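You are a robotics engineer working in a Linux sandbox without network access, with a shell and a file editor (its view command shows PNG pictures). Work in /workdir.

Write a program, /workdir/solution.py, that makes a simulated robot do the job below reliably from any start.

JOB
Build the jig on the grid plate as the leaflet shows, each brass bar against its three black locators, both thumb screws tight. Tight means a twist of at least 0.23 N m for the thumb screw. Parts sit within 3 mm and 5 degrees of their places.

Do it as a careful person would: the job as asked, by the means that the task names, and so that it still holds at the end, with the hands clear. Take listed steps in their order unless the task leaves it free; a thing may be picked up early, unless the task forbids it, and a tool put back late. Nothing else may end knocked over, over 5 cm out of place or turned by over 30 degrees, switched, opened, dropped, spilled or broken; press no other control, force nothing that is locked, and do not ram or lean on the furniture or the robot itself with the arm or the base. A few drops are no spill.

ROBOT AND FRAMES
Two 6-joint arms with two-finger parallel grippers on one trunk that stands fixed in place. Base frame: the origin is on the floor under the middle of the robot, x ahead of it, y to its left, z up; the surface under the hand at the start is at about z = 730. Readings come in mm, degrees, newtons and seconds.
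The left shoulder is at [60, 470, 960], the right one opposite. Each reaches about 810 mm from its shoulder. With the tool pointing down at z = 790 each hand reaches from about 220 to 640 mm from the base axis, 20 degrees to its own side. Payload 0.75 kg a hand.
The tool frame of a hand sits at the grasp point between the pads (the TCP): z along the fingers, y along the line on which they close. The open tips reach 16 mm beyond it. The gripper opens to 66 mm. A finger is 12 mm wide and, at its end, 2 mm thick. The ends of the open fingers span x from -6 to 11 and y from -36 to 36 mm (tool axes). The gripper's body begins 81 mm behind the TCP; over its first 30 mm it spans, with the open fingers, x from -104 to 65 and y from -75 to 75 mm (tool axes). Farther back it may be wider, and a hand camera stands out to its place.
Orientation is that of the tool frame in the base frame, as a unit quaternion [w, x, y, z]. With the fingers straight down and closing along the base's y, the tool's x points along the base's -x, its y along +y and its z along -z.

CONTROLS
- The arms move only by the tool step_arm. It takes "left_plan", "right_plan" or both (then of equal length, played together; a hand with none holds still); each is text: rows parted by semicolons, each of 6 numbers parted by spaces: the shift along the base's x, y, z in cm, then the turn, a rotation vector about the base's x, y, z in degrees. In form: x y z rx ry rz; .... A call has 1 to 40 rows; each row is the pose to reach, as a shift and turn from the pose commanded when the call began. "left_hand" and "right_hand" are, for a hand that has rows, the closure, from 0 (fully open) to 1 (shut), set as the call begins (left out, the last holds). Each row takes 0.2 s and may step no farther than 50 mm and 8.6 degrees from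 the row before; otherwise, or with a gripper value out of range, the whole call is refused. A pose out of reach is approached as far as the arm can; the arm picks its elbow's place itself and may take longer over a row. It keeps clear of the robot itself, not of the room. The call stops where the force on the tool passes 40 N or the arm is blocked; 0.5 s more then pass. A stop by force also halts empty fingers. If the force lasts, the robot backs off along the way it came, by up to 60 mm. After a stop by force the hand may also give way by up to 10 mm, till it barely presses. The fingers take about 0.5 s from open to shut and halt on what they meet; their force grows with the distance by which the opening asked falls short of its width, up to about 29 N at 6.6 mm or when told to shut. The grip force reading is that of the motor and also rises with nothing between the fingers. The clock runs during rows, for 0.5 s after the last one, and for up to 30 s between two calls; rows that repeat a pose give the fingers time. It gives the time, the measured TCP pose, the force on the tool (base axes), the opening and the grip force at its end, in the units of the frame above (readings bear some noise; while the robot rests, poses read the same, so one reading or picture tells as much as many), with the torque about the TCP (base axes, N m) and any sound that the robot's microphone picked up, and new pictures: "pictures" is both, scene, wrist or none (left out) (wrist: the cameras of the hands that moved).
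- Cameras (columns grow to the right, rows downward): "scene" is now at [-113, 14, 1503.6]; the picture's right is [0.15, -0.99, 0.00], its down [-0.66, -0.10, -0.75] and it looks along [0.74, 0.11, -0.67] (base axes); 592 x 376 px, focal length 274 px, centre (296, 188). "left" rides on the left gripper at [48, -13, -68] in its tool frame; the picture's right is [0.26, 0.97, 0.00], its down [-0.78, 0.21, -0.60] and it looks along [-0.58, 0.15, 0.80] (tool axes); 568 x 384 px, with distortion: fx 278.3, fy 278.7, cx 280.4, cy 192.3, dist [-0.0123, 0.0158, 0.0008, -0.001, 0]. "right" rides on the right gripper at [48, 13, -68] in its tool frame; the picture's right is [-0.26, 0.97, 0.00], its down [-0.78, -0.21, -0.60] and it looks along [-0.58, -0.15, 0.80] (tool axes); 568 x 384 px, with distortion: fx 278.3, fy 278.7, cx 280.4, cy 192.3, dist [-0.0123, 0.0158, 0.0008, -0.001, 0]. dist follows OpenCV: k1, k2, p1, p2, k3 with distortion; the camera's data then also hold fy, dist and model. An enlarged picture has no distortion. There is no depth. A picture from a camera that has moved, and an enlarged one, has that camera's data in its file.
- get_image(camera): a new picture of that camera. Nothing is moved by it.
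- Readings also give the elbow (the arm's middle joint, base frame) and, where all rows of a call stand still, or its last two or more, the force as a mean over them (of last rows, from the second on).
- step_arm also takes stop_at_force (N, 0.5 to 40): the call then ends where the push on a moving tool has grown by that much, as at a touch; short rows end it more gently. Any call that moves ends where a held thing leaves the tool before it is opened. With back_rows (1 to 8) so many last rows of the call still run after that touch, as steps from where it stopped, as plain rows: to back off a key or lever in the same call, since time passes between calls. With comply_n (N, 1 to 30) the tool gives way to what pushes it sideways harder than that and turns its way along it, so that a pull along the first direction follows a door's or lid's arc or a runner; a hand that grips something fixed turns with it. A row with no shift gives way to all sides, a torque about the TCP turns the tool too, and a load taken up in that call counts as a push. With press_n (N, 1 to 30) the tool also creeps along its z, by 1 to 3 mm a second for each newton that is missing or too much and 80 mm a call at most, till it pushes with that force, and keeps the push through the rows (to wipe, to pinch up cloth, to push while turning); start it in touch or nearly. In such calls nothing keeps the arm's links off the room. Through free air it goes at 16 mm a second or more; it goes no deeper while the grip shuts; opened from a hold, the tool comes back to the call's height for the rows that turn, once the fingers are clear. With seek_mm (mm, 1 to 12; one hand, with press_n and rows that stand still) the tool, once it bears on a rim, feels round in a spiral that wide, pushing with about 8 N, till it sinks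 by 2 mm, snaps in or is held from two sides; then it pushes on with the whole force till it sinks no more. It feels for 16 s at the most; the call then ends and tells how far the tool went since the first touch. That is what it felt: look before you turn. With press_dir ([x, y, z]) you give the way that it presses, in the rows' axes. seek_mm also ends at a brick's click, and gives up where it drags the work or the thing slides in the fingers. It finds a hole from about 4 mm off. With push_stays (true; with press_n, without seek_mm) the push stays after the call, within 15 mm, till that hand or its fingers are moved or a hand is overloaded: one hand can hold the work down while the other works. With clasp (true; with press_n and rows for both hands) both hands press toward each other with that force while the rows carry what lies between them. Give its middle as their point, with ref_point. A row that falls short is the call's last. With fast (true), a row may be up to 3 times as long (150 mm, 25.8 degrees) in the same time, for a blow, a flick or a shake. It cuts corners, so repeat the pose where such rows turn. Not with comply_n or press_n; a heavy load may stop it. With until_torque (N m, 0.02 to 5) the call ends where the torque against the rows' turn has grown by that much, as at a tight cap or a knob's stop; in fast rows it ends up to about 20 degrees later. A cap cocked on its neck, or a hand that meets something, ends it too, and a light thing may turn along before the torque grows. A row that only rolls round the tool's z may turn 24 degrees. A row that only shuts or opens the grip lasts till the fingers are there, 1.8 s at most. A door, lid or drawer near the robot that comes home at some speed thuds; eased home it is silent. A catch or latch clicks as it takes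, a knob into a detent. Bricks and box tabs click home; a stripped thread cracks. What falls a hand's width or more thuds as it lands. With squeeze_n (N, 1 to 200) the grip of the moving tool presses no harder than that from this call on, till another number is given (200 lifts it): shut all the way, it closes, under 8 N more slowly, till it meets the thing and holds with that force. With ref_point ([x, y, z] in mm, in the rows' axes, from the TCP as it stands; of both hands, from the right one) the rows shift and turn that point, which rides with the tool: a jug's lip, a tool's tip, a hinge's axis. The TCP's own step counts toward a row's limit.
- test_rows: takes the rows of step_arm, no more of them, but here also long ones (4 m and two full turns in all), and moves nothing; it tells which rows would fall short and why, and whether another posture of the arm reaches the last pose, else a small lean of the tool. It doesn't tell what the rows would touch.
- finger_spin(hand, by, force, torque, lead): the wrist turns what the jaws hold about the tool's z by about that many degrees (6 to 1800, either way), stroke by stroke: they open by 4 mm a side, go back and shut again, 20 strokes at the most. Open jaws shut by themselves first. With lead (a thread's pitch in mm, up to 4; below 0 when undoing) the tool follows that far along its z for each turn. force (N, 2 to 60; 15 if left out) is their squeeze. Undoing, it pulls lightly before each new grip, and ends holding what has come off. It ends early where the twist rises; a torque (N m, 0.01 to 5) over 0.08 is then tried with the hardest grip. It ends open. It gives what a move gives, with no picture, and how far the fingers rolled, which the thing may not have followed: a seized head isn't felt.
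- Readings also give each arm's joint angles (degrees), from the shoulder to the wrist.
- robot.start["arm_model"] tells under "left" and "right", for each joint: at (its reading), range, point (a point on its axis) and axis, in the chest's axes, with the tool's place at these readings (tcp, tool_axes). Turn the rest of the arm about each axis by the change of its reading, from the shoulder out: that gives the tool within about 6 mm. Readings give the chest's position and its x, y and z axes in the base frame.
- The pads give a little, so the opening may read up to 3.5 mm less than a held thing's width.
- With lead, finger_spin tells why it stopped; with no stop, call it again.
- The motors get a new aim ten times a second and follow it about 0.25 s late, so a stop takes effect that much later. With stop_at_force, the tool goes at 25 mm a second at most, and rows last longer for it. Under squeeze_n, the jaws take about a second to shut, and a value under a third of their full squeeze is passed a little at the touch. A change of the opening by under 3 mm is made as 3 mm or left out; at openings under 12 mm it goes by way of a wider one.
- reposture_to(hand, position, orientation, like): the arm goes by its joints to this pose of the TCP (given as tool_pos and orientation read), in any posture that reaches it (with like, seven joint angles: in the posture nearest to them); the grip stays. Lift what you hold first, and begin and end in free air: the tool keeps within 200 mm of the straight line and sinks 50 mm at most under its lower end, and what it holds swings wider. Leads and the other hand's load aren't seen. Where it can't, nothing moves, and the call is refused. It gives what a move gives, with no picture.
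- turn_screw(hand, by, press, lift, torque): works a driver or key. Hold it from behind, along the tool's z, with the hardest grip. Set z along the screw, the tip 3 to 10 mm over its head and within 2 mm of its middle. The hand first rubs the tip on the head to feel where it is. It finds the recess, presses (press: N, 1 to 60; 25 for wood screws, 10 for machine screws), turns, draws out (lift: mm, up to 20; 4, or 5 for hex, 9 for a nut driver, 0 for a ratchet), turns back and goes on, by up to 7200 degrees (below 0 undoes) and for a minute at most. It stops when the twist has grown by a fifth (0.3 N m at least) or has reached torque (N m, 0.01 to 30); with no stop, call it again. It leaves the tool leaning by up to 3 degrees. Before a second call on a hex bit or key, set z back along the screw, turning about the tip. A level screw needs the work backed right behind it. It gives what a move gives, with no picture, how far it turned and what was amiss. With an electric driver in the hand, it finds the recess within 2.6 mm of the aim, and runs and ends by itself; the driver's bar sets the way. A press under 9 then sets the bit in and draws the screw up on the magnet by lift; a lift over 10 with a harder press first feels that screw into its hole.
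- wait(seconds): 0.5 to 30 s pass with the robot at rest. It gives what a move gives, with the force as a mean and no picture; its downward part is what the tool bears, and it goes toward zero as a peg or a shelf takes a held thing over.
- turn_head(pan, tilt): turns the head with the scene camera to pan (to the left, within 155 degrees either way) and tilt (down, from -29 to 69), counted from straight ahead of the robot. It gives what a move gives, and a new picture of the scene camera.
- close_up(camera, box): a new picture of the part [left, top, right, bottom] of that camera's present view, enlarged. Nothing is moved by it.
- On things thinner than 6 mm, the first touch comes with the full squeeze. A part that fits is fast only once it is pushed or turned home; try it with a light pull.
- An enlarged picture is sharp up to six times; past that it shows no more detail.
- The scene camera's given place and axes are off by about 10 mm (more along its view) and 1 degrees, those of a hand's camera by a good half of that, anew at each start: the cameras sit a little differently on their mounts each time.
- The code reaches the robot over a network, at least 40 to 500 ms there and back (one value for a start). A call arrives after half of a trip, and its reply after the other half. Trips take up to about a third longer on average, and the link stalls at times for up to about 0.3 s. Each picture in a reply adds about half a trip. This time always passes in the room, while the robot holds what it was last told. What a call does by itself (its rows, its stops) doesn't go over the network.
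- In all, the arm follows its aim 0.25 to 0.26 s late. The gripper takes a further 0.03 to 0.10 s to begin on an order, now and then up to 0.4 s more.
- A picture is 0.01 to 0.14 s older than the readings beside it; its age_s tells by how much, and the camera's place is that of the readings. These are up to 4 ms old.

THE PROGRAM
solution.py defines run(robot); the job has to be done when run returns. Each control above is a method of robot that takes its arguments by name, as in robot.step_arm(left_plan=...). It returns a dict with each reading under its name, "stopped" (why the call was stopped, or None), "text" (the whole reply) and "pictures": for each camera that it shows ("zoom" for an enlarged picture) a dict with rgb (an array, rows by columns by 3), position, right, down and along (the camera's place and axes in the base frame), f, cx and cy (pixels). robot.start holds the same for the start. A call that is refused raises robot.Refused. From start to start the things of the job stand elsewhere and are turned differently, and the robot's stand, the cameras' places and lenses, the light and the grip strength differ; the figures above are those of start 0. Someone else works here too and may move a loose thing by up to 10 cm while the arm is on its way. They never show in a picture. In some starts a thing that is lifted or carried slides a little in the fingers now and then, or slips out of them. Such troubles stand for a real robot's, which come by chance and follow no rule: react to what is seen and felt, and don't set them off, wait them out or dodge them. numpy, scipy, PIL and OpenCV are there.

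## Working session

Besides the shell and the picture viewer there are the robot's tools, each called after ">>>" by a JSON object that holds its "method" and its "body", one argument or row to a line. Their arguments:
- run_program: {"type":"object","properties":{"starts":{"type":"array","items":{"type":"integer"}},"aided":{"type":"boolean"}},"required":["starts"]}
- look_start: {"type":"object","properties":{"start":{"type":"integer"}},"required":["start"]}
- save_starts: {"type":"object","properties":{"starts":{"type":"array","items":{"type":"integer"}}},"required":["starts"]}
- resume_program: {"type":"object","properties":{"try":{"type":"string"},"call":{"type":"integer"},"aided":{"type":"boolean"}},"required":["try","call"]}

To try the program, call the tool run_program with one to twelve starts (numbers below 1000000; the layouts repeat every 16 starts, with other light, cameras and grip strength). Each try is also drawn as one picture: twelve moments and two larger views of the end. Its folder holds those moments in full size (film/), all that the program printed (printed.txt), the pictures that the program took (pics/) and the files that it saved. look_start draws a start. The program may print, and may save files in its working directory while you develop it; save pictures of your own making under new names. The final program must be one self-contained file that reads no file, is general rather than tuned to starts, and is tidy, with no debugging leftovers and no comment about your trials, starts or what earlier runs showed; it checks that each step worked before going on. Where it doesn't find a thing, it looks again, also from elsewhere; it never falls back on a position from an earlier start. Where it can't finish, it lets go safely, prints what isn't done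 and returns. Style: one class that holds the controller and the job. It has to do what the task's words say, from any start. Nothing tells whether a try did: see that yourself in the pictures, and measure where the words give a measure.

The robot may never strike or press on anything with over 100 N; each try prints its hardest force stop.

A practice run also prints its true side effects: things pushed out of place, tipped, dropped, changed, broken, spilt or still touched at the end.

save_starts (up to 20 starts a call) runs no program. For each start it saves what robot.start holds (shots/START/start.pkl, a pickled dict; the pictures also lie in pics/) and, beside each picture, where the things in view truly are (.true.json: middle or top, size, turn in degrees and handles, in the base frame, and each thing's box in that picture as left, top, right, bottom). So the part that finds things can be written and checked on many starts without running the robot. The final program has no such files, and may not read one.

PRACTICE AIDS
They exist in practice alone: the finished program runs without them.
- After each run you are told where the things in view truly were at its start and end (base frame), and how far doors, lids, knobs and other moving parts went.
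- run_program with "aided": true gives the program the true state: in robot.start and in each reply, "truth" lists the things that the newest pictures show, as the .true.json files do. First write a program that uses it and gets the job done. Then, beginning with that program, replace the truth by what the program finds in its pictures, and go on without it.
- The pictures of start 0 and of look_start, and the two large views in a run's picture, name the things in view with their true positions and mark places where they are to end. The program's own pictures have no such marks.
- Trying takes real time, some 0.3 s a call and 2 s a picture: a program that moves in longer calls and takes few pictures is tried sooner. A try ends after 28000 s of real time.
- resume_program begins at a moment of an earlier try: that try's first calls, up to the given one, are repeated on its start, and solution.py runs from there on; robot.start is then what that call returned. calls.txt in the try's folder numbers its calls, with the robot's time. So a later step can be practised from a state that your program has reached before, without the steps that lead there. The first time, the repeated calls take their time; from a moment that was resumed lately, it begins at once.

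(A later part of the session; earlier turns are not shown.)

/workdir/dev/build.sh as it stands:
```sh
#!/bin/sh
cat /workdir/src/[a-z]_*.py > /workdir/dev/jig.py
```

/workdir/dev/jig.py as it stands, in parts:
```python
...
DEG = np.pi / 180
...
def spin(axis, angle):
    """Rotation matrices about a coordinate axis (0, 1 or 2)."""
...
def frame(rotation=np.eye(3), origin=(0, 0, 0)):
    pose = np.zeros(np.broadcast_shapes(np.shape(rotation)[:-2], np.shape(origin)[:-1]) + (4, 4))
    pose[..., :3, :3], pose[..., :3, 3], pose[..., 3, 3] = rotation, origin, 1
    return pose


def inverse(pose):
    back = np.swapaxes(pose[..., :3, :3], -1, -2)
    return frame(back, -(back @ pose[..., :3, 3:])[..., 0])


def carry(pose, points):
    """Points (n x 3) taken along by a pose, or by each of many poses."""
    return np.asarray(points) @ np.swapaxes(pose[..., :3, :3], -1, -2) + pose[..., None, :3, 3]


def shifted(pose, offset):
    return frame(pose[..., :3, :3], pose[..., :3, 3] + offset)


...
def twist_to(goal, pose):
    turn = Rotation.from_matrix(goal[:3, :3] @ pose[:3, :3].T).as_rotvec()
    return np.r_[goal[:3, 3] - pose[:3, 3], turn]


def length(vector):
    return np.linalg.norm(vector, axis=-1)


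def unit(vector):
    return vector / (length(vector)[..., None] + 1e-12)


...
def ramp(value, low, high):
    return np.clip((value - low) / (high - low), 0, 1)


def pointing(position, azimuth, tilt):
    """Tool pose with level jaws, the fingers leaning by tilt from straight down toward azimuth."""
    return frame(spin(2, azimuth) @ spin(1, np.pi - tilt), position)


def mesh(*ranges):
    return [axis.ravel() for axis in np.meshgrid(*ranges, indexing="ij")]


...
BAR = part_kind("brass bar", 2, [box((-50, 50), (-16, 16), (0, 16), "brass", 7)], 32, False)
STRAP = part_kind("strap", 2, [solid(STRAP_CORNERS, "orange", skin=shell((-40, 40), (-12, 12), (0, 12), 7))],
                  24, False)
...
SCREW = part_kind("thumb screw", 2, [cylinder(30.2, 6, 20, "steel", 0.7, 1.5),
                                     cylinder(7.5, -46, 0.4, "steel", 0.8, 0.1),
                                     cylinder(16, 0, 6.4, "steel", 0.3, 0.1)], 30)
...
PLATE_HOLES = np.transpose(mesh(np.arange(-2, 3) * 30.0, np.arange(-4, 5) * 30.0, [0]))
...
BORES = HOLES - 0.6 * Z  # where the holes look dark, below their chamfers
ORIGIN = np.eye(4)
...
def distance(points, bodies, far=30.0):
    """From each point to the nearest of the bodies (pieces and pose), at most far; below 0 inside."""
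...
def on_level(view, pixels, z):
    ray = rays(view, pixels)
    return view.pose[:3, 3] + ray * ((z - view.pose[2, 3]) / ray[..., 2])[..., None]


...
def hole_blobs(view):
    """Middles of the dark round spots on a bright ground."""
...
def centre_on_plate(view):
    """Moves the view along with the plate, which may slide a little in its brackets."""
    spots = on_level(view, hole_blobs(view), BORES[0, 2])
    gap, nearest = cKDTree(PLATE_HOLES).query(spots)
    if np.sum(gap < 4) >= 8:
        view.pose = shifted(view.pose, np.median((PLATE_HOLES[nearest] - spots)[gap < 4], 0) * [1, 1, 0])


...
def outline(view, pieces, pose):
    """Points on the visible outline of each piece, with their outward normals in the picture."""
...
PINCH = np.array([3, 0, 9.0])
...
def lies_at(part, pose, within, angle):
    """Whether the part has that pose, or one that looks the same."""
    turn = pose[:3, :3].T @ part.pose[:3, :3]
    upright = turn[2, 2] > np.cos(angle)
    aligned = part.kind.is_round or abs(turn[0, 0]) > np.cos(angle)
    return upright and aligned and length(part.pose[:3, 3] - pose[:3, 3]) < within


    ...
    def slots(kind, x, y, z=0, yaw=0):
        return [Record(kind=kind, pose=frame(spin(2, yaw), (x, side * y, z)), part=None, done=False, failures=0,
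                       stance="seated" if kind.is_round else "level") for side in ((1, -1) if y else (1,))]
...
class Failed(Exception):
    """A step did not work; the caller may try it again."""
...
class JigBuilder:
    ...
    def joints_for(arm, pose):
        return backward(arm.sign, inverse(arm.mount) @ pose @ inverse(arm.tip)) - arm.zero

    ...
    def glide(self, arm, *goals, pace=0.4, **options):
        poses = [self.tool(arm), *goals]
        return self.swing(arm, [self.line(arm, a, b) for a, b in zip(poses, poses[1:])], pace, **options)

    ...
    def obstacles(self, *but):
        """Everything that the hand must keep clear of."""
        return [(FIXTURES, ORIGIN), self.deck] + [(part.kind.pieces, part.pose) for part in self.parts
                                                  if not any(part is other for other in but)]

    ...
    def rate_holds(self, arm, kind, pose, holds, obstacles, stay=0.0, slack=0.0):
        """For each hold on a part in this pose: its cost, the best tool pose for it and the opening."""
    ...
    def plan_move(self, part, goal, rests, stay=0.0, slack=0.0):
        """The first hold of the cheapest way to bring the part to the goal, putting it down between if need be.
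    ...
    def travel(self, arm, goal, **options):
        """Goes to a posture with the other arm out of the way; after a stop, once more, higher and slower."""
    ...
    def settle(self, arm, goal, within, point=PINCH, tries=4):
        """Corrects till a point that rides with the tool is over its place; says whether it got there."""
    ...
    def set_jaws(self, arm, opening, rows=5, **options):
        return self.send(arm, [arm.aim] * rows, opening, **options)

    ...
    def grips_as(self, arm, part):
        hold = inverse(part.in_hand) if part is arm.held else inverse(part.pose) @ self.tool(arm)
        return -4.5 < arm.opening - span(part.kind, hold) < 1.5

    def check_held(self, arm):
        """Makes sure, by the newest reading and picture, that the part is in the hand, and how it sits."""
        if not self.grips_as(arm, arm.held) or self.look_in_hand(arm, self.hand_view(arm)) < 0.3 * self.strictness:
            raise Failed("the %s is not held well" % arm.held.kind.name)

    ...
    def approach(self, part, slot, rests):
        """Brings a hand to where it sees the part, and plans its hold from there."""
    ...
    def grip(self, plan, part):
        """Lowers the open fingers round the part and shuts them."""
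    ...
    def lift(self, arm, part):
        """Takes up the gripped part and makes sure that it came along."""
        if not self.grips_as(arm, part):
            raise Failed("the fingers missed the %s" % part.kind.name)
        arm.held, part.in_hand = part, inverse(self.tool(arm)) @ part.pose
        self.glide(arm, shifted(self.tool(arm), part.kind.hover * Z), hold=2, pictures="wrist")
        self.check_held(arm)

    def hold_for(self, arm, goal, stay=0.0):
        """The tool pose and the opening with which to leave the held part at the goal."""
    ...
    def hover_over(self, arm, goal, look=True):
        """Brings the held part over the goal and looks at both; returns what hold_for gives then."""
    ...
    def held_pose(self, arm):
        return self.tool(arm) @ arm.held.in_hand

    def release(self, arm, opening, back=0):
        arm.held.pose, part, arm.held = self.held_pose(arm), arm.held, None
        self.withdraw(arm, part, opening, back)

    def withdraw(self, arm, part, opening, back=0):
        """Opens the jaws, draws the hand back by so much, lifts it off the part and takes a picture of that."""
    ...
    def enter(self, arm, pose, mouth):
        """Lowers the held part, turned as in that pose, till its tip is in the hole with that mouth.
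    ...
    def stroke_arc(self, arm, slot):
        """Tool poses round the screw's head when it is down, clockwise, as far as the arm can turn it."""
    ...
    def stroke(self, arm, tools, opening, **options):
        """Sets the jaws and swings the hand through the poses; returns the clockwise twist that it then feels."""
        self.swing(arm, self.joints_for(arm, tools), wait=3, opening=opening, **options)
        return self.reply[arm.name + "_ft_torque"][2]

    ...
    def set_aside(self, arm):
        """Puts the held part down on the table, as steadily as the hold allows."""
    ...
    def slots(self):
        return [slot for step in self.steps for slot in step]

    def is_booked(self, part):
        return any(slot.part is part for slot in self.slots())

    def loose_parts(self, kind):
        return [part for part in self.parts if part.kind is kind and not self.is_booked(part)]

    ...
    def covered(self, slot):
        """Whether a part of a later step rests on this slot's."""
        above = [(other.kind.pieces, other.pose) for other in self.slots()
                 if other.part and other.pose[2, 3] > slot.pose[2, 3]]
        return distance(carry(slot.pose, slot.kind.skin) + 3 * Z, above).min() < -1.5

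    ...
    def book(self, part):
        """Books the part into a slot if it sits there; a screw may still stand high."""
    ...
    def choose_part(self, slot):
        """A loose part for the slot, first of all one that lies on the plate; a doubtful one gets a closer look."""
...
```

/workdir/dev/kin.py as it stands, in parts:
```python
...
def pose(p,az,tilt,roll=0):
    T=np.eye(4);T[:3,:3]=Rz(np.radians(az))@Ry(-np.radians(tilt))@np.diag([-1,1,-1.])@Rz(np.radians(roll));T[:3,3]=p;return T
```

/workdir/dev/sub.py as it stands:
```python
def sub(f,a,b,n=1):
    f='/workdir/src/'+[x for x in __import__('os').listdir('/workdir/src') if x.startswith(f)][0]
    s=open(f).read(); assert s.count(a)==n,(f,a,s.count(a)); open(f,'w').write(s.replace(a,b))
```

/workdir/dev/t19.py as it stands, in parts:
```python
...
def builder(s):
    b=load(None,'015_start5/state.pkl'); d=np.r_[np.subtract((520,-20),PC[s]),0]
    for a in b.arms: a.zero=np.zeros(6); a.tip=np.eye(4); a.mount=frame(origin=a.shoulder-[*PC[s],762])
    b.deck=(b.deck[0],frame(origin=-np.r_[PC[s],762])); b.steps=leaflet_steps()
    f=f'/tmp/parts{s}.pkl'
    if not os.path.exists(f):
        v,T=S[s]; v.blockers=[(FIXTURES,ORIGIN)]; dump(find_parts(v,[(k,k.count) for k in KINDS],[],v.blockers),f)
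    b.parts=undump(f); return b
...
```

```bash
cd /workdir && cat > dev/e.py <<'E'
from sub import sub
sub('c','''def centre_on_plate(view):
    """Moves the view along with the plate, which may slide a little in its brackets."""
    spots = on_level(view, hole_blobs(view), BORES[0, 2])
    gap, nearest = cKDTree(PLATE_HOLES).query(spots)
    if np.sum(gap < 4) >= 8:
        view.pose = shifted(view.pose, np.median((PLATE_HOLES[nearest] - spots)[gap < 4], 0) * [1, 1, 0])
''','''def plate_motion(view):
    """The slide and turn that take the plate's holes to where the view shows them."""
    spots = on_level(view, hole_blobs(view), BORES[0, 2])
    gap, nearest = cKDTree(PLATE_HOLES).query(spots)

    def moved(values):
        return frame(spin(2, values[2] * DEG), (*values[:2], 0))

    def misfit(values):
        return (carry(moved(values), PLATE_HOLES[nearest]) - spots)[gap < 8, :2].ravel()

    return moved(least_squares(misfit, np.zeros(3), loss="cauchy", f_scale=0.4).x) if np.sum(gap < 8) > 9 else ORIGIN
''')
sub('m','''    def add_sighting(self''','''    def follow_plate(self, view):
        """Moves the world frame along with the plate, which may slide a little, alone or with its board."""
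        back = inverse(plate_motion(view))
        view.pose = self.scene.pose = back @ view.pose
        self.deck = (self.deck[0], back @ self.deck[1])
        for arm in self.arms:
            arm.mount, arm.first_mount = back @ arm.mount, back @ arm.first_mount
            arm.sightings = [(q, carry(back, holes), seen) for q, holes, seen in arm.sightings]

    def add_sighting(self''')
sub('m','''MISHAPS =''','''class Crowded(Failed):
    """No hand can get at a part."""


MISHAPS =''')
sub('m','''arm = Record(name=name, sign=sign, shoulder=shoulder, mount=frame(origin=shoulder), zero=np.zeros(6),
                     tip=np.eye(4), errors=np.zeros(18), sightings=[], white=None, way=np.zeros(6), held=None,
                     barred=[])''','''arm = Record(name=name, sign=sign, shoulder=shoulder, mount=frame(origin=shoulder), zero=np.zeros(6),
                     tip=np.eye(4), errors=np.zeros(18), sightings=[], white=None, way=np.zeros(6), held=None,
                     barred=[])''')
sub('f','''        return [Record(kind=kind, pose=frame(spin(2, yaw), (x, side * y, z)), part=None, done=False, failures=0,
                       stance="seated" if kind.is_round else "level") for side in ((1, -1) if y else (1,))]''',
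'''        return [Record(kind=kind, pose=frame(spin(2, yaw), (x, side * y, z)), part=None, done=False, confirmed=False,
                       failures=0, stance="seated" if kind.is_round else "level") for side in ((1, -1) if y else (1,))]''')
sub('f','''def leeway(slot):
    """By how much shift and turn a part may seem to miss the slot; a round one is centred by its hole."""
    return (4.5, 8 * DEG) if slot.kind.is_round else (min(2.3 + 0.1 * slot.failures, 3), 4 * DEG)
''','''def catchment(kind):
    """Within what shift and turn a part counts as being in a slot, though a long one may still need a nudge."""
    return (4.5, 8 * DEG) if kind.is_round else (7.0, 6 * DEG)


def leeway(slot):
    """By what shift and turn a long part may miss its slot in the end."""
    return min((1.6 if slot.kind is BAR else 2.2) + 0.15 * slot.failures, 3), 3.5 * DEG
''')
sub('n','''        cost[(tools[..., 2, 2] > 0.04 * slack - 0.4) | (cost > 4 + slack)] = np.inf
''','''        cost[(tools[..., 2, 2] > 0.04 * slack - 0.4) | (cost > 4 + slack)] = np.inf
        if kind is SCREW:  # from a flat hand the camera sees neither its tip nor its lean
            cost += 12 * ramp(-tools[..., 2, 2], np.cos(46 * DEG), np.cos(56 * DEG))
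''')
sub('n','''    def vantage(self''','''    def plan_nudge(self, slot):
        """A hold, anywhere along the long part in this slot, by which to slide it; the tool's pose is the last one."""
        kind = slot.kind
        tilt, place = mesh(np.arange(10, 56, 5) * DEG, np.linspace(-1, 1, 19) * (kind.skin[:, 0].max() - 4))
        holds = pointing(np.outer(place, X) + (kind.high - 1) * Z, 0, tilt) @ frame(origin=-PINCH)
        for slack in (0, 1.5, 3):
            rates = [self.rate_holds(arm, kind, slot.pose, holds, self.obstacles(slot.part), 0, slack)
                     for arm in self.arms]
            costs = np.array([rate.cost + (place / 30) ** 2 for rate in rates])
            which, hold = divmod(costs.argmin(), len(holds))
            if np.isfinite(costs[which, hold]):
                return self.arms[which], rates[which].tool[hold], rates[which].opening[hold]
        raise Failed("no hand can shift the %s" % kind.name)

    def vantage(self''')
sub('o','''                raise Failed("no hand can take the %s" % part.kind.name)''','''                raise Crowded("no hand can take the %s" % part.kind.name)''')
sub('o','''        It feels for the hole mostly along the camera's ray, which is the way in which the picture tells least.
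''','''        It feels for the hole mostly along the camera's ray, which is the way in which the picture tells least,
        and returns how far from its expected place it found it.
''')
sub('o','''            offset = 0.7 * inward + along * ray + across * np.cross(Z, ray)
            tool = frame(pose[:3, :3], mouth + offset - pose[:3, :3] @ tip) @ inverse(part.in_hand)''',
'''            offset = along * ray + across * np.cross(Z, ray)
            tool = frame(pose[:3, :3], mouth + 0.7 * inward + offset - pose[:3, :3] @ tip) @ inverse(part.in_hand)''')
sub('o','''mouth[2] - 2:
                return
''','''mouth[2] - 2:
                return offset
''')
sub('o','''        """Sets the bar on its pads a little clear of the locators and slides it against them."""
        tool, opening = self.hover_over(arm, slot)
        toward = np.array([1, -np.sign(slot.pose[1, 3]), 0])
        self.glide(arm, shifted(tool, 20 * Z - 3 * toward), hold=2)
        self.settle(arm, shifted(tool, 20 * Z - 3 * toward), 1.2)
        self.glide(arm, shifted(tool, Z - 3 * toward), pace=0.2, hold=2)
        self.glide(arm, shifted(tool, 5 * toward - Z), pace=0.1, hold=2, learn=False)
        self.release(arm, opening)
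''','''        """Sets the bar on its pads clear of the locators and slides it against them."""
        tool, opening = self.hover_over(arm, slot)
        clear = shifted(tool, [-8, 6 * np.sign(slot.pose[1, 3]), 1])
        self.glide(arm, shifted(clear, 20 * Z), hold=2)
        self.settle(arm, shifted(clear, 20 * Z), 1.5)
        self.glide(arm, clear, pace=0.2, hold=2)
        if self.held_pose(arm)[2, 3] > slot.pose[2, 3] + 7:
            raise Failed("the brass bar does not get down to its pads")
        self.press_home(arm, tool, slot)
        self.release(arm, opening)

    def press_home(self, arm, tool, slot):
        """Slides the gripped bar to this tool pose and on, till the arm feels the locators."""
        toward, pushes = np.array([1, -np.sign(slot.pose[1, 3]), 0]), []
        for beyond in (-2, 1, 3, 4.5, 6):
            try:
                self.glide(arm, shifted(tool, beyond * toward - Z), pace=0.2, hold=1, learn=False)
            except Blocked:
                return
            pushes.append(-unit(toward) @ self.reply[arm.name + "_contact_force"])
            if pushes[-1] > pushes[0] + 11 and beyond > 1:
                return

    def nudge(self, slot):
        """Grips a long part that lies a little off its slot and slides it there."""
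        part, axis = slot.part, slot.pose[:3, 0]
        arm, goal, opening = self.plan_nudge(slot)
        start = shifted(goal, (part.pose - slot.pose)[:3, 3])
        self.travel(arm, self.joints_for(arm, shifted(start, 40 * Z)), opening=opening)
        self.grip(Record(arm=arm, tool=start, opening=opening), part)
        if not self.grips_as(arm, part):
            raise Failed("the fingers missed the %s" % part.kind.name)
        goal = shifted(goal, axis * (axis @ twist_to(self.tool(arm), start)[:3]))
        if part.kind is BAR:
            self.press_home(arm, goal, slot)
        else:
            self.glide(arm, shifted(goal, Z), pace=0.2, hold=2)
            self.settle(arm, shifted(goal, Z), 0.6)
        part.pose, slot.done = slot.pose, True
        self.withdraw(arm, part, opening)
''')
sub('o','''        self.enter(arm, tool @ arm.held.in_hand, carry(strap.pose, [STRAP.high * Z])[0])
        tool = self.hold_for(arm, slot, stay=4)[0]
''','''        offset = self.enter(arm, tool @ arm.held.in_hand, carry(strap.pose, [STRAP.high * Z])[0])
        tool, axis = shifted(self.hold_for(arm, slot, stay=4)[0], offset), arm.held.in_hand[:3, 2]
        self.set_jaws(arm, 0, rows=1, pictures="wrist")
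        self.check_held(arm)
        if axis @ arm.held.in_hand[:3, 2] < np.cos(10 * DEG):
            raise Failed("the thumb screw gave way in the fingers")
''')
sub('o','''        head, arcs = carry(slot.pose, [SCREW.middle])[0], []''','''        head, arcs = carry(slot.pose, [SCREW.middle])[0] + 2 * Z, []''')
sub('o','''    def tighten(self, slot):
        """Turns the screw in, stroke by stroke, till two strokes have felt it tight; says whether it drew in."""
        arm, arc = max(((arm, self.stroke_arc(arm, slot)) for arm in self.arms), key=lambda pair: len(pair[1]))
        if len(arc) < 8:
            raise Failed("no hand can turn the thumb screw")
        half, two_turns = len(arc) // 2, 144 // len(arc) + 1
        offset = (slot.part.pose[2, 3] - slot.pose[2, 3]) * Z
        self.travel(arm, self.joints_for(arm, shifted(arc[half], 35 * Z)), opening=46)
        self.glide(arm, shifted(arc[half], offset))
        idle, twists, heights = [self.stroke(arm, shifted(arc[half:], offset), 46)], [], []
''','''    def straddle(self, slot):
        """Swings open jaws round the screw's head to the end of their arc; returns arm, arc and the idle twist."""
        arm, arc = max(((arm, self.stroke_arc(arm, slot)) for arm in self.arms), key=lambda pair: len(pair[1]))
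        if len(arc) < 8:
            raise Failed("no hand can turn the thumb screw")
        rest = shifted(arc[len(arc) // 2:], (slot.part.pose[2, 3] - slot.pose[2, 3]) * Z)
        self.travel(arm, self.joints_for(arm, shifted(rest[0], 35 * Z)), opening=46)
        self.glide(arm, rest[0])
        return arm, arc, self.stroke(arm, rest, 46)

    def loosen(self, slot):
        """Turns the screw back by one stroke."""
        arm, arc, _ = self.straddle(slot)
        slot.done = False
        self.stroke(arm, arc[::-1], 0, learn=False)
        self.withdraw(arm, slot.part, 46)

    def tighten(self, slot):
        """Turns the screw in, stroke by stroke, till two strokes have felt it tight; says whether it drew in."""
        arm, arc, *idle = self.straddle(slot)
        offset, two_turns = (slot.part.pose[2, 3] - slot.pose[2, 3]) * Z, 144 // len(arc) + 1
        twists, heights = [], []
''')
sub('o','''    def clear(self, arm):''','''    def make_room(self, part):
        """Sets aside the loose part that lies nearest to this one, if it is close."""
        others = [other for other in self.parts if other is not part and not self.is_booked(other)]
        gaps = [distance(carry(other.pose, other.kind.skin), [(part.kind.pieces, part.pose)]).min() for other in others]
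        if min(gaps, default=np.inf) < 25:
            other = others[np.argmin(gaps)]
            plan = self.approach(other, Record(pose=other.pose), {})
            self.grip(plan, other)
            self.lift(plan.arm, other)
            self.set_aside(plan.arm)

    def clear(self, arm):''')
sub('q','''    def covered(self, slot):
        """Whether a part of a later step rests on this slot's."""
        above = [(other.kind.pieces, other.pose) for other in self.slots()
                 if other.part and other.pose[2, 3] > slot.pose[2, 3]]
        return distance(carry(slot.pose, slot.kind.skin) + 3 * Z, above).min() < -1.5

    def in_place(self, slot, view):
        """Fits the slot's part to the view; says whether it is seen there, and None if too little of it shows."""
        part, view = slot.part, Record(**{**vars(view), "blockers": self.obstacles(slot.part)})
        if len(outline(view, part.kind.pieces, part.pose)[0]) < 15:
            return None
''','''    def slots_over(self, slot):
        """The filled slots of the same station that lie higher."""
        return [other for other in self.slots()
                if other.part and other.pose[2, 3] > slot.pose[2, 3] and other.pose[1, 3] * slot.pose[1, 3] > 0]

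    def is_missing(self, slot, view):
        """Fits the slot's part to the view; says whether it ought to show there and doesn't. A peg is checked once."""
        part, view = slot.part, Record(**{**vars(view), "blockers": self.obstacles(slot.part)})
        if slot.confirmed or len(outline(view, part.kind.pieces, part.pose)[0]) < 15:
            return False
''')
sub('q','''        if support > 0.4 and not part.kind.is_round:
            part.pose = pose
        return bool(support > 0.4 and (part.kind.is_round or lies_at(part, slot.pose, *leeway(slot))))
''','''        if support < 0.4 or length(pose[:3, 3] - start[:3, 3]) > catchment(part.kind)[0]:
            return True
        if not part.kind.is_round:
            part.pose = pose
        slot.confirmed = part.kind.is_round and part.kind is not SCREW
        return False
''')
sub('q','''        centre_on_plate(view)
''','''        self.follow_plate(view)
''')
sub('q','''        doubted = [slot for slot in self.slots()
                   if slot.part and not self.covered(slot) and self.in_place(slot, view) is False]
''','''        doubted = [slot for slot in self.slots() if slot.part and self.is_missing(slot, view)]
''')
sub('q','''        for part in self.parts:
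            self.book(part)

''','''        for part in self.parts:
            self.book(part)
        for slot in self.slots():
            if slot.part and not slot.kind.is_round:
                slot.done = lies_at(slot.part, slot.pose, *leeway(slot))

''')
sub('q','''lies_at(part, seat, *leeway(slot)):''','''lies_at(part, seat, *catchment(part.kind)):''')
sub('q','''        if not slot.part:
            part = self.choose_part(slot)
            if not (part.kind.is_round and self.book(part)):
                self.bring(part, slot)
                self.book(part)
            if not slot.part:
''','''        if slot.part and not slot.kind.is_round:
            self.correct(slot)
        if not slot.part:
            part = self.choose_part(slot)
            try:
                if not (part.kind.is_round and self.book(part)):
                    self.bring(part, slot)
                    self.book(part)
            except Crowded:
                self.make_room(part)
                raise
            if not slot.part:
''')
sub('q','''    def bring(self''','''    def correct(self, slot):
        """Unclamps and nudges a long part that is a little off; where that doesn't help, it is to be laid anew."""
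        print("the %s is a little off its place" % slot.kind.name)
        slot.failures += 1
        load = self.slots_over(slot)
        if slot.failures % 3 == 0 and not load:
            slot.part = None
            return
        for other in load:
            if other.kind is SCREW and other.part.pose[2, 3] < other.pose[2, 3] + 2:
                self.loosen(other)
        self.nudge(slot)

    def bring(self''')
E
export OMP_NUM_THREADS=1; cd dev && python3 e.py && sh build.sh && awk 'length>120 {print FILENAME": "FNR}' jig.py; python3 -c "import jig"; cat > t74.py <<'E'
from t19 import *
# screw plans and nudge plans per layout
def one(s):
    b=builder(s); txt='%d:'%s
    for slot in b.slots():
        p=max(b.loose_parts(slot.kind),key=lambda p:p.pose[1,3]*np.sign(slot.pose[1,3]))
        if slot.kind is SCREW:
            rests={}; txt+=' [t%d'%tilt(p.pose)
            for k in range(5):
                plan=b.plan_move(p,slot,rests) or b.plan_move(p,slot,rests,slack=1.5)
                if plan is None: txt+=' NONE'; break
                hold=inverse(p.pose)@plan.tool; txt+=' %s c%.0f t%.0f'%(plan.arm.name[0],plan.cost,180-tilt(plan.tool))
                if plan.goal is slot: txt+=' ->%.0f'%(180-tilt(hold)); break
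                p.pose=plan.goal.pose
            txt+=']'
        p.pose=slot.pose; slot.part=p
        if not slot.kind.is_round: txt+=nud(b,slot)
    txt+=' covered'+''.join(nud(b,sl) for sl in b.steps[3]+b.steps[4])
    txt+=' arcs'+''.join(' %d/t%.0f'%(len(a),180-tilt(a[0])) for a in [max((b.stroke_arc(arm,sl) for arm in b.arms),key=len) for sl in b.steps[5]])
    return txt
def nud(b,slot):
    try: arm,tool,op=b.plan_nudge(slot); return ' (%s %.0f t%.0f o%.0f)'%(slot.kind.name[0],carry(inverse(slot.pose)@tool,[PINCH])[0,0],180-tilt(tool),op)
    except Failed: return ' (NO)'
from multiprocessing import Pool
print('\n'.join(Pool(2).map(one,range(16))))
E
time python3 t74.py
```

```text
multiprocessing.pool.RemoteTraceback: 
"""
Traceback (most recent call last):
  File "/workdir/dev/t74.py", line 6, in one
    p=max(b.loose_parts(slot.kind),key=lambda p:p.pose[1,3]*np.sign(slot.pose[1,3]))
ValueError: max() iterable argument is empty
"""

The above exception was the direct cause of the following exception:

Traceback (most recent call last):
  File "/workdir/dev/t74.py", line 25, in <module>
    print('\n'.join(Pool(2).map(one,range(16))))
                    ~~~~~~~~~~~^^^^^^^^^^^^^^^
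ValueError: max() iterable argument is empty

real	0m34.715s
user	1m4.521s
sys	0m0.894s
```

```bash
cd /workdir; ls; ls dev | head -120; wc -l src/*; cat dev/t74.py
```

```text
dev
pics
runs
shots
solution.py
src
start0
versions
E.pkl
V5.pkl
__pycache__
a1
a2
b1
b2
build.sh
c1
c2
cal0.pkl
cal5.pkl
cal7.pkl
d.py
e.py
e1.py
fit1.py
fit2.py
fr.py
fr2.py
fr3.py
geo.py
h.py
jig.py
kin.py
km.py
lg.sh
meas.py
mont.py
o1
o2
pl.py
plot.py
pm.py
scenes.pkl
scenes.py
show.py
sub.py
sv.py
t1.py
t10.py
t11.py
t12.py
t13.py
t14.py
t15.py
t16.py
t17.py
t18.py
t19.py
t2.py
t20.py
t21.py
t22.py
t23.py
t24.py
t3.py
t31.py
t33.py
t34.py
t35.py
t37.py
t38.py
t39.py
t4.py
t40.py
t41.py
t42.py
t43.py
t44.py
t45.py
t46.py
t47.py
t48.py
t49.py
t5.py
t50.py
t51.py
t52.py
t53.py
t54.py
t55.py
t56.py
t57.py
t58.py
t59.py
t6.py
t60.py
t6b.py
t7.py
t70.py
t71.py
t72.py
t73.py
t74.py
t8.py
t9.py
top.py
vis0.py
   155 src/a_geometry.py
   172 src/b_shapes.py
   247 src/c_vision.py
   237 src/d_finder.py
    72 src/e_grips.py
    25 src/f_job.py
   295 src/m_control.py
   163 src/n_plan.py
   401 src/o_actions.py
   200 src/q_main.py
  1967 total
from t19 import *
# screw plans and nudge plans per layout
def one(s):
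    b=builder(s); txt='%d:'%s
    for slot in b.slots():
        p=max(b.loose_parts(slot.kind),key=lambda p:p.pose[1,3]*np.sign(slot.pose[1,3]))
        if slot.kind is SCREW:
            rests={}; txt+=' [t%d'%tilt(p.pose)
            for k in range(5):
                plan=b.plan_move(p,slot,rests) or b.plan_move(p,slot,rests,slack=1.5)
                if plan is None: txt+=' NONE'; break
                hold=inverse(p.pose)@plan.tool; txt+=' %s c%.0f t%.0f'%(plan.arm.name[0],plan.cost,180-tilt(plan.tool))
                if plan.goal is slot: txt+=' ->%.0f'%(180-tilt(hold)); break
                p.pose=plan.goal.pose
            txt+=']'
        p.pose=slot.pose; slot.part=p
        if not slot.kind.is_round: txt+=nud(b,slot)
    txt+=' covered'+''.join(nud(b,sl) for sl in b.steps[3]+b.steps[4])
    txt+=' arcs'+''.join(' %d/t%.0f'%(len(a),180-tilt(a[0])) for a in [max((b.stroke_arc(arm,sl) for arm in b.arms),key=len) for sl in b.steps[5]])
    return txt
def nud(b,slot):
    try: arm,tool,op=b.plan_nudge(slot); return ' (%s %.0f t%.0f o%.0f)'%(slot.kind.name[0],carry(inverse(slot.pose)@tool,[PINCH])[0,0],180-tilt(tool),op)
    except Failed: return ' (NO)'
from multiprocessing import Pool
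print('\n'.join(Pool(2).map(one,range(16))))
```

```bash
cd /workdir; cat src/f_job.py src/m_control.py
```

```text
# ---------------------------------------------------------------- the leaflet

TIGHT = 0.23  # N m


def leaflet_steps():
    """The places of the parts, step by step; within a step, those farthest from the robot come first."""
    def slots(kind, x, y, z=0, yaw=0):
        return [Record(kind=kind, pose=frame(spin(2, yaw), (x, side * y, z)), part=None, done=False, confirmed=False,
                       failures=0, stance="seated" if kind.is_round else "level") for side in ((1, -1) if y else (1,))]
    return [slots(PAD, 30, 60) + slots(PAD, -30, 60),
            slots(LOCATOR, 60, 60) + slots(LOCATOR, 30, 30) + slots(LOCATOR, -30, 30),
            slots(RED_PIN, 60, 0) + slots(BALL, -60, 0) + slots(POST, 0, 120),
            slots(BAR, -4, 60, 12), slots(STRAP, 0, 90, 28, np.pi / 2), slots(SCREW, 0, 90, 40)]


def catchment(kind):
    """Within what shift and turn a part counts as being in a slot, though a long one may still need a nudge."""
    return (4.5, 8 * DEG) if kind.is_round else (7.0, 6 * DEG)


def leeway(slot):
    """By what shift and turn a long part may miss its slot in the end."""
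    return min((1.6 if slot.kind is BAR else 2.2) + 0.15 * slot.failures, 3), 3.5 * DEG

class Failed(Exception):
    """A step did not work; the caller may try it again."""


class Blocked(Failed):
    """A move ended early because of the force on the tool."""


class Crowded(Failed):
    """No hand can get at a part."""


MISHAPS = (Failed, ValueError, LookupError, ArithmeticError, cv2.error)


class JigBuilder:
    """Drives the arms, finds the parts and builds the jig."""

    PARK = np.array([-25, -28, 118, 0, 90, -25]) * DEG
    JOINT_STEP = np.array([8, 7, 7, 16, 14, 20]) * DEG
    PROBES = 1.3 * np.array([(0, 0), (0, 0), (1, 0), (-1, 0), (2, 0), (0, 1), (0, -1), (1, 1), (1, -1), (3, 0),
                             (-1, 1), (-1, -1), (-2, 0), (2, 1), (2, -1)])
    LEARNING = np.array([0.5, 0.5, 0.5, 0.3, 0.3, 0.3])
    ERROR_SPREAD = np.r_[np.array([1, 1, 1, 3, 3, 5]) * DEG, 20, 20, 20, np.array([0.5, 0.5, 2]) * DEG,
                         5, 5, 5, [0.4 * DEG] * 3]

    def __init__(self, robot):
        self.robot = robot
        self.reply = robot.start
        self.arms = [self.make_arm(name, sign) for name, sign in (("left", -1), ("right", 1))]
        self.scene = None
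        self.deck = ([box((-400, 170), (-700, 700), (0, 835), "robot")], ORIGIN)
        self.parts = []
        self.steps = leaflet_steps()
        self.strictness = 1.0

    def make_arm(self, name, sign):
        """An arm's state: its model with the errors learnt so far, its last reading and aim, and its load."""
        start = self.robot.start
        shoulder = np.add(start["arm_model"][name]["point"][1], start["chest position"])
        arm = Record(name=name, sign=sign, shoulder=shoulder, mount=frame(origin=shoulder), zero=np.zeros(6),
                     tip=np.eye(4), errors=np.zeros(18), sightings=[], white=None, way=np.zeros(6), held=None,
                     barred=[])
        arm.limits = (np.array(start["arm_model"][name]["range"])[READ_JOINTS] + [0.6, -0.6]).T * DEG
        self.read(arm)
        arm.aim = arm.q + sag_and_friction(sign, arm.q)[0]
        arm.lens = arm.given_lens = inverse(self.tool(arm)) @ camera_pose(start["pictures"][name])
        return arm

    # ------------------------------------------------------------ moving

    def read(self, arm):
        """Takes the joint angles from the last reply, refined by the tool pose that it gives."""
        q = np.array(self.reply[arm.name + "_joint angles"])[READ_JOINTS] * DEG
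        turn = Rotation.from_quat(np.roll(self.reply[arm.name + "_orientation"], -1)).as_matrix()
        miss = twist_to(frame(turn, self.reply[arm.name + "_tool_pos"] - arm.shoulder), forward(arm.sign, q))
        weights = 1 / np.array([0.12] * 3 + [0.001] * 3)
        rows = np.vstack([jacobian(arm.sign, q) * weights[:, None], np.eye(6) / 0.0007])
        arm.q = q + np.linalg.lstsq(rows, np.r_[miss * weights, np.zeros(6)], rcond=None)[0]
        arm.opening = max(self.reply[arm.name + "_gripper_width"], 0.0)

    @staticmethod
    def tool_at(arm, q):
        return arm.mount @ forward(arm.sign, q + arm.zero) @ arm.tip

    def tool(self, arm):
        return self.tool_at(arm, arm.q)

    @staticmethod
    def joints_for(arm, pose):
        return backward(arm.sign, inverse(arm.mount) @ pose @ inverse(arm.tip)) - arm.zero

    @staticmethod
    def joint_room(arm, q):
        """How far the joints are from their limits and from a straight elbow or wrist."""
        room = np.minimum(np.minimum(q, q + arm.zero) - JOINT_LOW, JOINT_HIGH - q)
        return room.min(-1)

    def send(self, arm, aims, opening=None, **options):
        """Plays joint aims as rows, cut finer where they are too long; says whether all were in reach."""
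        start, rows, pending = forward(arm.sign, arm.aim), [arm.aim], list(np.clip(aims, *arm.limits))
        while pending:
            step = twist_to(forward(arm.sign, pending[0]), forward(arm.sign, rows[-1]))
            if length(step[:3]) > 60 or length(step[3:]) > 20 * DEG:
                pending.insert(0, (rows[-1] + pending[0]) / 2)
            else:
                rows.append(pending.pop(0))
                if length(step[:3]) > 49 or length(step[3:]) > 8.4 * DEG:
                    options["fast"] = True
        rows = rows[1:]
        if len(rows) > 40:
            half = len(rows) // 2
            self.send(arm, rows[:half], opening)
            return self.send(arm, rows[half:], **options)
        twists = [twist_to(forward(arm.sign, row), start) / [10, 10, 10, DEG, DEG, DEG] for row in rows]
        options[arm.name + "_plan"] = ";".join(" ".join("%.4f" % value for value in twist) for twist in twists)
        if opening is not None:
            options[arm.name + "_hand"] = float(np.clip(1 - opening / 66, 0, 1))
        try:
            self.reply = self.robot.step_arm(**options)
        except self.robot.Refused as refusal:
            raise Failed("a move was refused: %s" % refusal)
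        self.read(arm)
        arm.aim = rows[-1]
        stopped = self.reply["stopped"]
        whole = not stopped and "out of reach" not in self.reply["text"]
        if not whole:
            arm.aim, arm.way = arm.q + sag_and_friction(arm.sign, arm.q)[0], np.zeros(6)
        if stopped:
            raise (Blocked if "force on the tool" in stopped else Failed)("the %s arm was %s" % (arm.name, stopped))
        if not whole:
            arm.barred.append(rows[-1])
        return whole

    def follow(self, arm, path, wait=0, hold=0, learn=True, **options):
        """Runs through joint postures, the aims leading by sag and friction, with still rows before and after."""
        aims, last = [arm.aim] * wait, arm.q
        for q in path:
            arm.way = np.where(abs(q - last) > 0.01 * DEG, np.sign(q - last), arm.way)
            sag, friction = sag_and_friction(arm.sign, q)
            aims.append(q + sag + arm.way * friction)
            last = q
        whole = self.send(arm, aims + aims[-1:] * hold, **options)
        if whole and learn:
            arm.aim = arm.aim + self.LEARNING * (arm.q - last)
        return whole

    def swing(self, arm, postures, pace=1.0, **options):
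        """Goes through the postures, straight in the joints, starting and ending gently."""
        points = np.vstack([arm.q, *postures])
        fine = np.vstack([np.linspace(a, b, 8, endpoint=False) for a, b in zip(points, points[1:])] + [points[-1]])
        poses = forward(arm.sign, fine)
        steps = np.array([twist_to(b, a) for a, b in zip(poses, poses[1:])])
        rows = [length(steps[:, :3]) / 45, length(steps[:, 3:]) / (13 * DEG),
                (abs(np.diff(fine, axis=0)) / self.JOINT_STEP).max(1)]
        cost = np.r_[0, np.cumsum(np.max(rows, 0) + 1e-6)]
        count = int(cost[-1] / pace + 2.7)
        speed = np.minimum(np.minimum(np.arange(count) + 1, count - np.arange(count)) ** 1.5, 5)
        marks = np.cumsum(speed) / speed.sum() * cost[-1]
        return self.follow(arm, np.transpose([np.interp(marks, cost, joint) for joint in fine.T]), **options)

    def line(self, arm, start, goal):
        """Postures along a straight move of the tool."""
        twist = twist_to(goal, start)
        count = 1 + int(max(length(twist[:3]) / 12, length(twist[3:]) / (6 * DEG)))
        return self.joints_for(arm, np.array([nudged(start, twist * (i + 1) / count) for i in range(count)]))

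    def glide(self, arm, *goals, pace=0.4, **options):
        poses = [self.tool(arm), *goals]
        return self.swing(arm, [self.line(arm, a, b) for a, b in zip(poses, poses[1:])], pace, **options)

    # ------------------------------------------------------------ cameras

    def scene_view(self, region):
        """A sharp picture of the region (world points), pieced together from enlargements."""
        scene = self.scene
        pixels = project(scene, region)
        size = np.array(scene.rgb.shape[1::-1])
        zoom = int(np.clip(round(1050 / scene.f), 2, 6))
        low, high = np.maximum(np.floor(pixels.min(0)), 0), np.minimum(np.ceil(pixels.max(0)), size)
        tile = size // zoom
        counts = np.ceil((high - low) / (tile - 2)).astype(int)
        view = Record(f=scene.f * zoom, centre=(scene.centre - low) * zoom, pose=scene.pose,
                      rgb=np.zeros((*((high - low)[::-1] * zoom).astype(int), 3), np.float32))
        for index in np.transpose(mesh(*map(range, counts))):
            corner = np.minimum(np.maximum(low + index * (tile - 2) - 1, 0), size - tile)
            reply = self.robot.close_up(camera="scene", box=[int(v) for v in (*corner, *(corner + tile))])
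            piece = make_view(reply["pictures"]["zoom"], scene.pose, scene.white)
            scale = view.f / piece.f
            cv2.warpAffine(piece.rgb, np.c_[scale * np.eye(2), view.centre - scale * piece.centre],
                           view.rgb.shape[1::-1], view.rgb, cv2.INTER_LINEAR, cv2.BORDER_TRANSPARENT)
        view.blockers = []
        return view

    def hand_view(self, arm):
        """The hand camera's picture from the last reply."""
        tool = self.tool(arm)
        view = make_view(self.reply["pictures"][arm.name], tool @ arm.lens, 200 if arm.white is None else arm.white)
        view.blockers = [(finger_pieces(arm.opening) + finger_pieces(arm.opening, KNUCKLE), tool)]
        return view

    @staticmethod
    def plate_grey(view):
        spots = PLATE_HOLES + [-15, 0, 0]
        shown = in_picture(view, project(view, spots), 3) & (spots[:, 0] > -60)
        shown &= ~hidden(view.pose[:3, 3], spots, view.blockers, 2.0)
        return np.median(sample(cv2.blur(view.rgb, (3, 3)), project(view, spots[shown])), (0,))

    def find_plate(self):
        """Finds the hole grid with the scene camera, which from then on stays as it is."""
        region = np.transpose(mesh([250, 830], [-600, 600], [730]))
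        for pan, tilt in ((0, 48), (0, 42), (15, 50), (-15, 50)):
            picture = self.robot.turn_head(pan=pan, tilt=tilt)["pictures"]["scene"]
            self.scene = make_view(picture, camera_pose(picture))
            self.scene.white = np.full(3, 200.0)
            view = self.scene_view(region)
            pose = locate_grid(view, 730 - TABLE_TOP)
            if pose is not None:
                break
        else:
            raise Failed("the grid plate was not found")
        plate = view.pose @ inverse(pose)
        to_world = inverse(frame(spin(2, heading(plate[:3, 0])), plate[:3, 3]))
        for arm in self.arms:
            arm.mount = arm.first_mount = to_world @ arm.mount
        view.pose = self.scene.pose = pose
        self.deck = (self.deck[0], to_world)
        grey = self.plate_grey(view)
        self.scene.white *= grey
        view.rgb /= grey
        return view

    def follow_plate(self, view):
        """Moves the world frame along with the plate, which may slide a little, alone or with its board."""
        back = inverse(plate_motion(view))
        view.pose = self.scene.pose = back @ view.pose
        self.deck = (self.deck[0], back @ self.deck[1])
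        for arm in self.arms:
            arm.mount, arm.first_mount = back @ arm.mount, back @ arm.first_mount
            arm.sightings = [(q, carry(back, holes), seen) for q, holes, seen in arm.sightings]

    def add_sighting(self, arm, view, search=False):
        """Pairs the holes in a hand camera's picture with the grid's and fits the arm's errors anew."""
        holes = BORES[in_picture(view, project(view, BORES), -80 if search else 0)]
        blobs = hole_blobs(view)
        blobs = blobs[(rays(view, blobs)[:, 2] < -0.1) & (abs(on_level(view, blobs, 0)[:, :2]) < [170, 260]).all(1)]
        if len(blobs) < 8 or len(holes) < 8:
            return False
        start = search_holes(view, blobs) if search else view.pose
        _, used, paired = match_holes(view, blobs, holes, start, (5, 3, 1.5, 1))
        if len(used) < max(8, 0.55 * len(blobs)):
            return False
        arm.sightings.append((arm.q, holes[used], (blobs[paired] - view.centre) / view.f))
        postures = np.array([sighting[0] for sighting in arm.sightings])
        points, seen = (np.vstack([sighting[k] for sighting in arm.sightings]) for k in (1, 2))
        owner = np.concatenate([np.full(len(s[1]), index) for index, s in enumerate(arm.sightings)])
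        spread = np.where(owner == owner[-1], 0.3, 1.0)[:, None] / view.f

        def misfit(errors):
            values = errors * self.ERROR_SPREAD
            arm.zero, arm.mount = values[:6], nudged(arm.first_mount, values[6:12])
            arm.lens = inverse(arm.tip) @ nudged(arm.given_lens, values[12:])
            local = carry(inverse(self.tool_at(arm, postures) @ arm.lens)[owner], points[:, None])[:, 0]
            return np.r_[((local[:, :2] / local[:, 2:] - seen) / spread).ravel(), errors]

        fit = least_squares(misfit, arm.errors, max_nfev=10)
        agrees = abs(fit.x).max() < 5 and fit.fun[:2 * len(owner)].std() < 1.5
        if agrees:
            arm.errors = fit.x
        else:
            arm.sightings.pop()
        misfit(arm.errors)
        return agrees

    def view_plate(self, arm, raised):
        """Sights the plate from several sides, from afar at first; returns the pictures that were of use."""
        outward, pictures = heading(-arm.mount[:3, 3]), []
        looks = [(30, 0, 22, 190), (60, -35, 20, 150), (40, 40, 30, 150), (130, -65, 5, 150), (230, -10, 5, 190),
                 (150, 65, 25, 170), (0, 15, 45, 110), (20, -20, 40, 80), (50, 0, 30, 70)]
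        for y, swing, tilt, away in looks:
            tilts = (tilt + np.arange(0, 25, 3)) * DEG
            poses = pointing([-15, -arm.sign * y, 0], outward + arm.sign * swing * DEG, tilts)
            postures = self.joints_for(arm, poses @ frame(origin=(0, 0, -away - raised)))
            postures = postures[self.joint_room(arm, postures) > 4 * DEG]
            if len(postures) and (len(arm.sightings) >= 3 or away > 140):
                self.travel(arm, postures[0], hold=2, opening=50 if len(pictures) % 2 else 66, pictures="wrist")
                view = self.hand_view(arm)
                if self.add_sighting(arm, view, search=len(arm.sightings) < 3):
                    grey = self.plate_grey(self.hand_view(arm))
                    pictures.append((self.reply["pictures"][arm.name], arm.opening, grey))
        return pictures

    def calibrate(self, arm):
        """Learns the arm's errors from views of the plate, and where its camera sees the fingers."""
        for raised in (0, 30, 60):
            arm.sightings, arm.errors = [], np.zeros(18)
            pictures = self.view_plate(arm, raised)
            if len(pictures) >= 5:
                arm.white = 200 * np.median([grey for _, _, grey in pictures], 0)
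                return self.find_fingers(arm, pictures)
        raise Failed("the %s hand's camera does not find the plate" % arm.name)

    def find_fingers(self, arm, pictures):
        """Puts the arm's tool frame where these pictures of its camera show the fingertips."""
        poses = []
        for picture, opening, _ in pictures:
            view = make_view(picture, arm.lens, arm.white)
            view.blockers = [(finger_pieces(opening, [(z + 4, *rest) for z, *rest in FINGER[1:3]]), ORIGIN)]
            pose, _ = fit_shape(finger_pieces(opening, FINGER[:2]), ORIGIN, view,
                                lambda pose: twist_to(pose, ORIGIN) / ([2] * 3 + [0.2 * DEG] * 3), (9, 6, 3, 2, 2))
            poses.append(twist_to(pose, ORIGIN))
        arm.tip = nudged(ORIGIN, np.median(poses, 0))
        arm.lens = inverse(arm.tip) @ arm.lens
```

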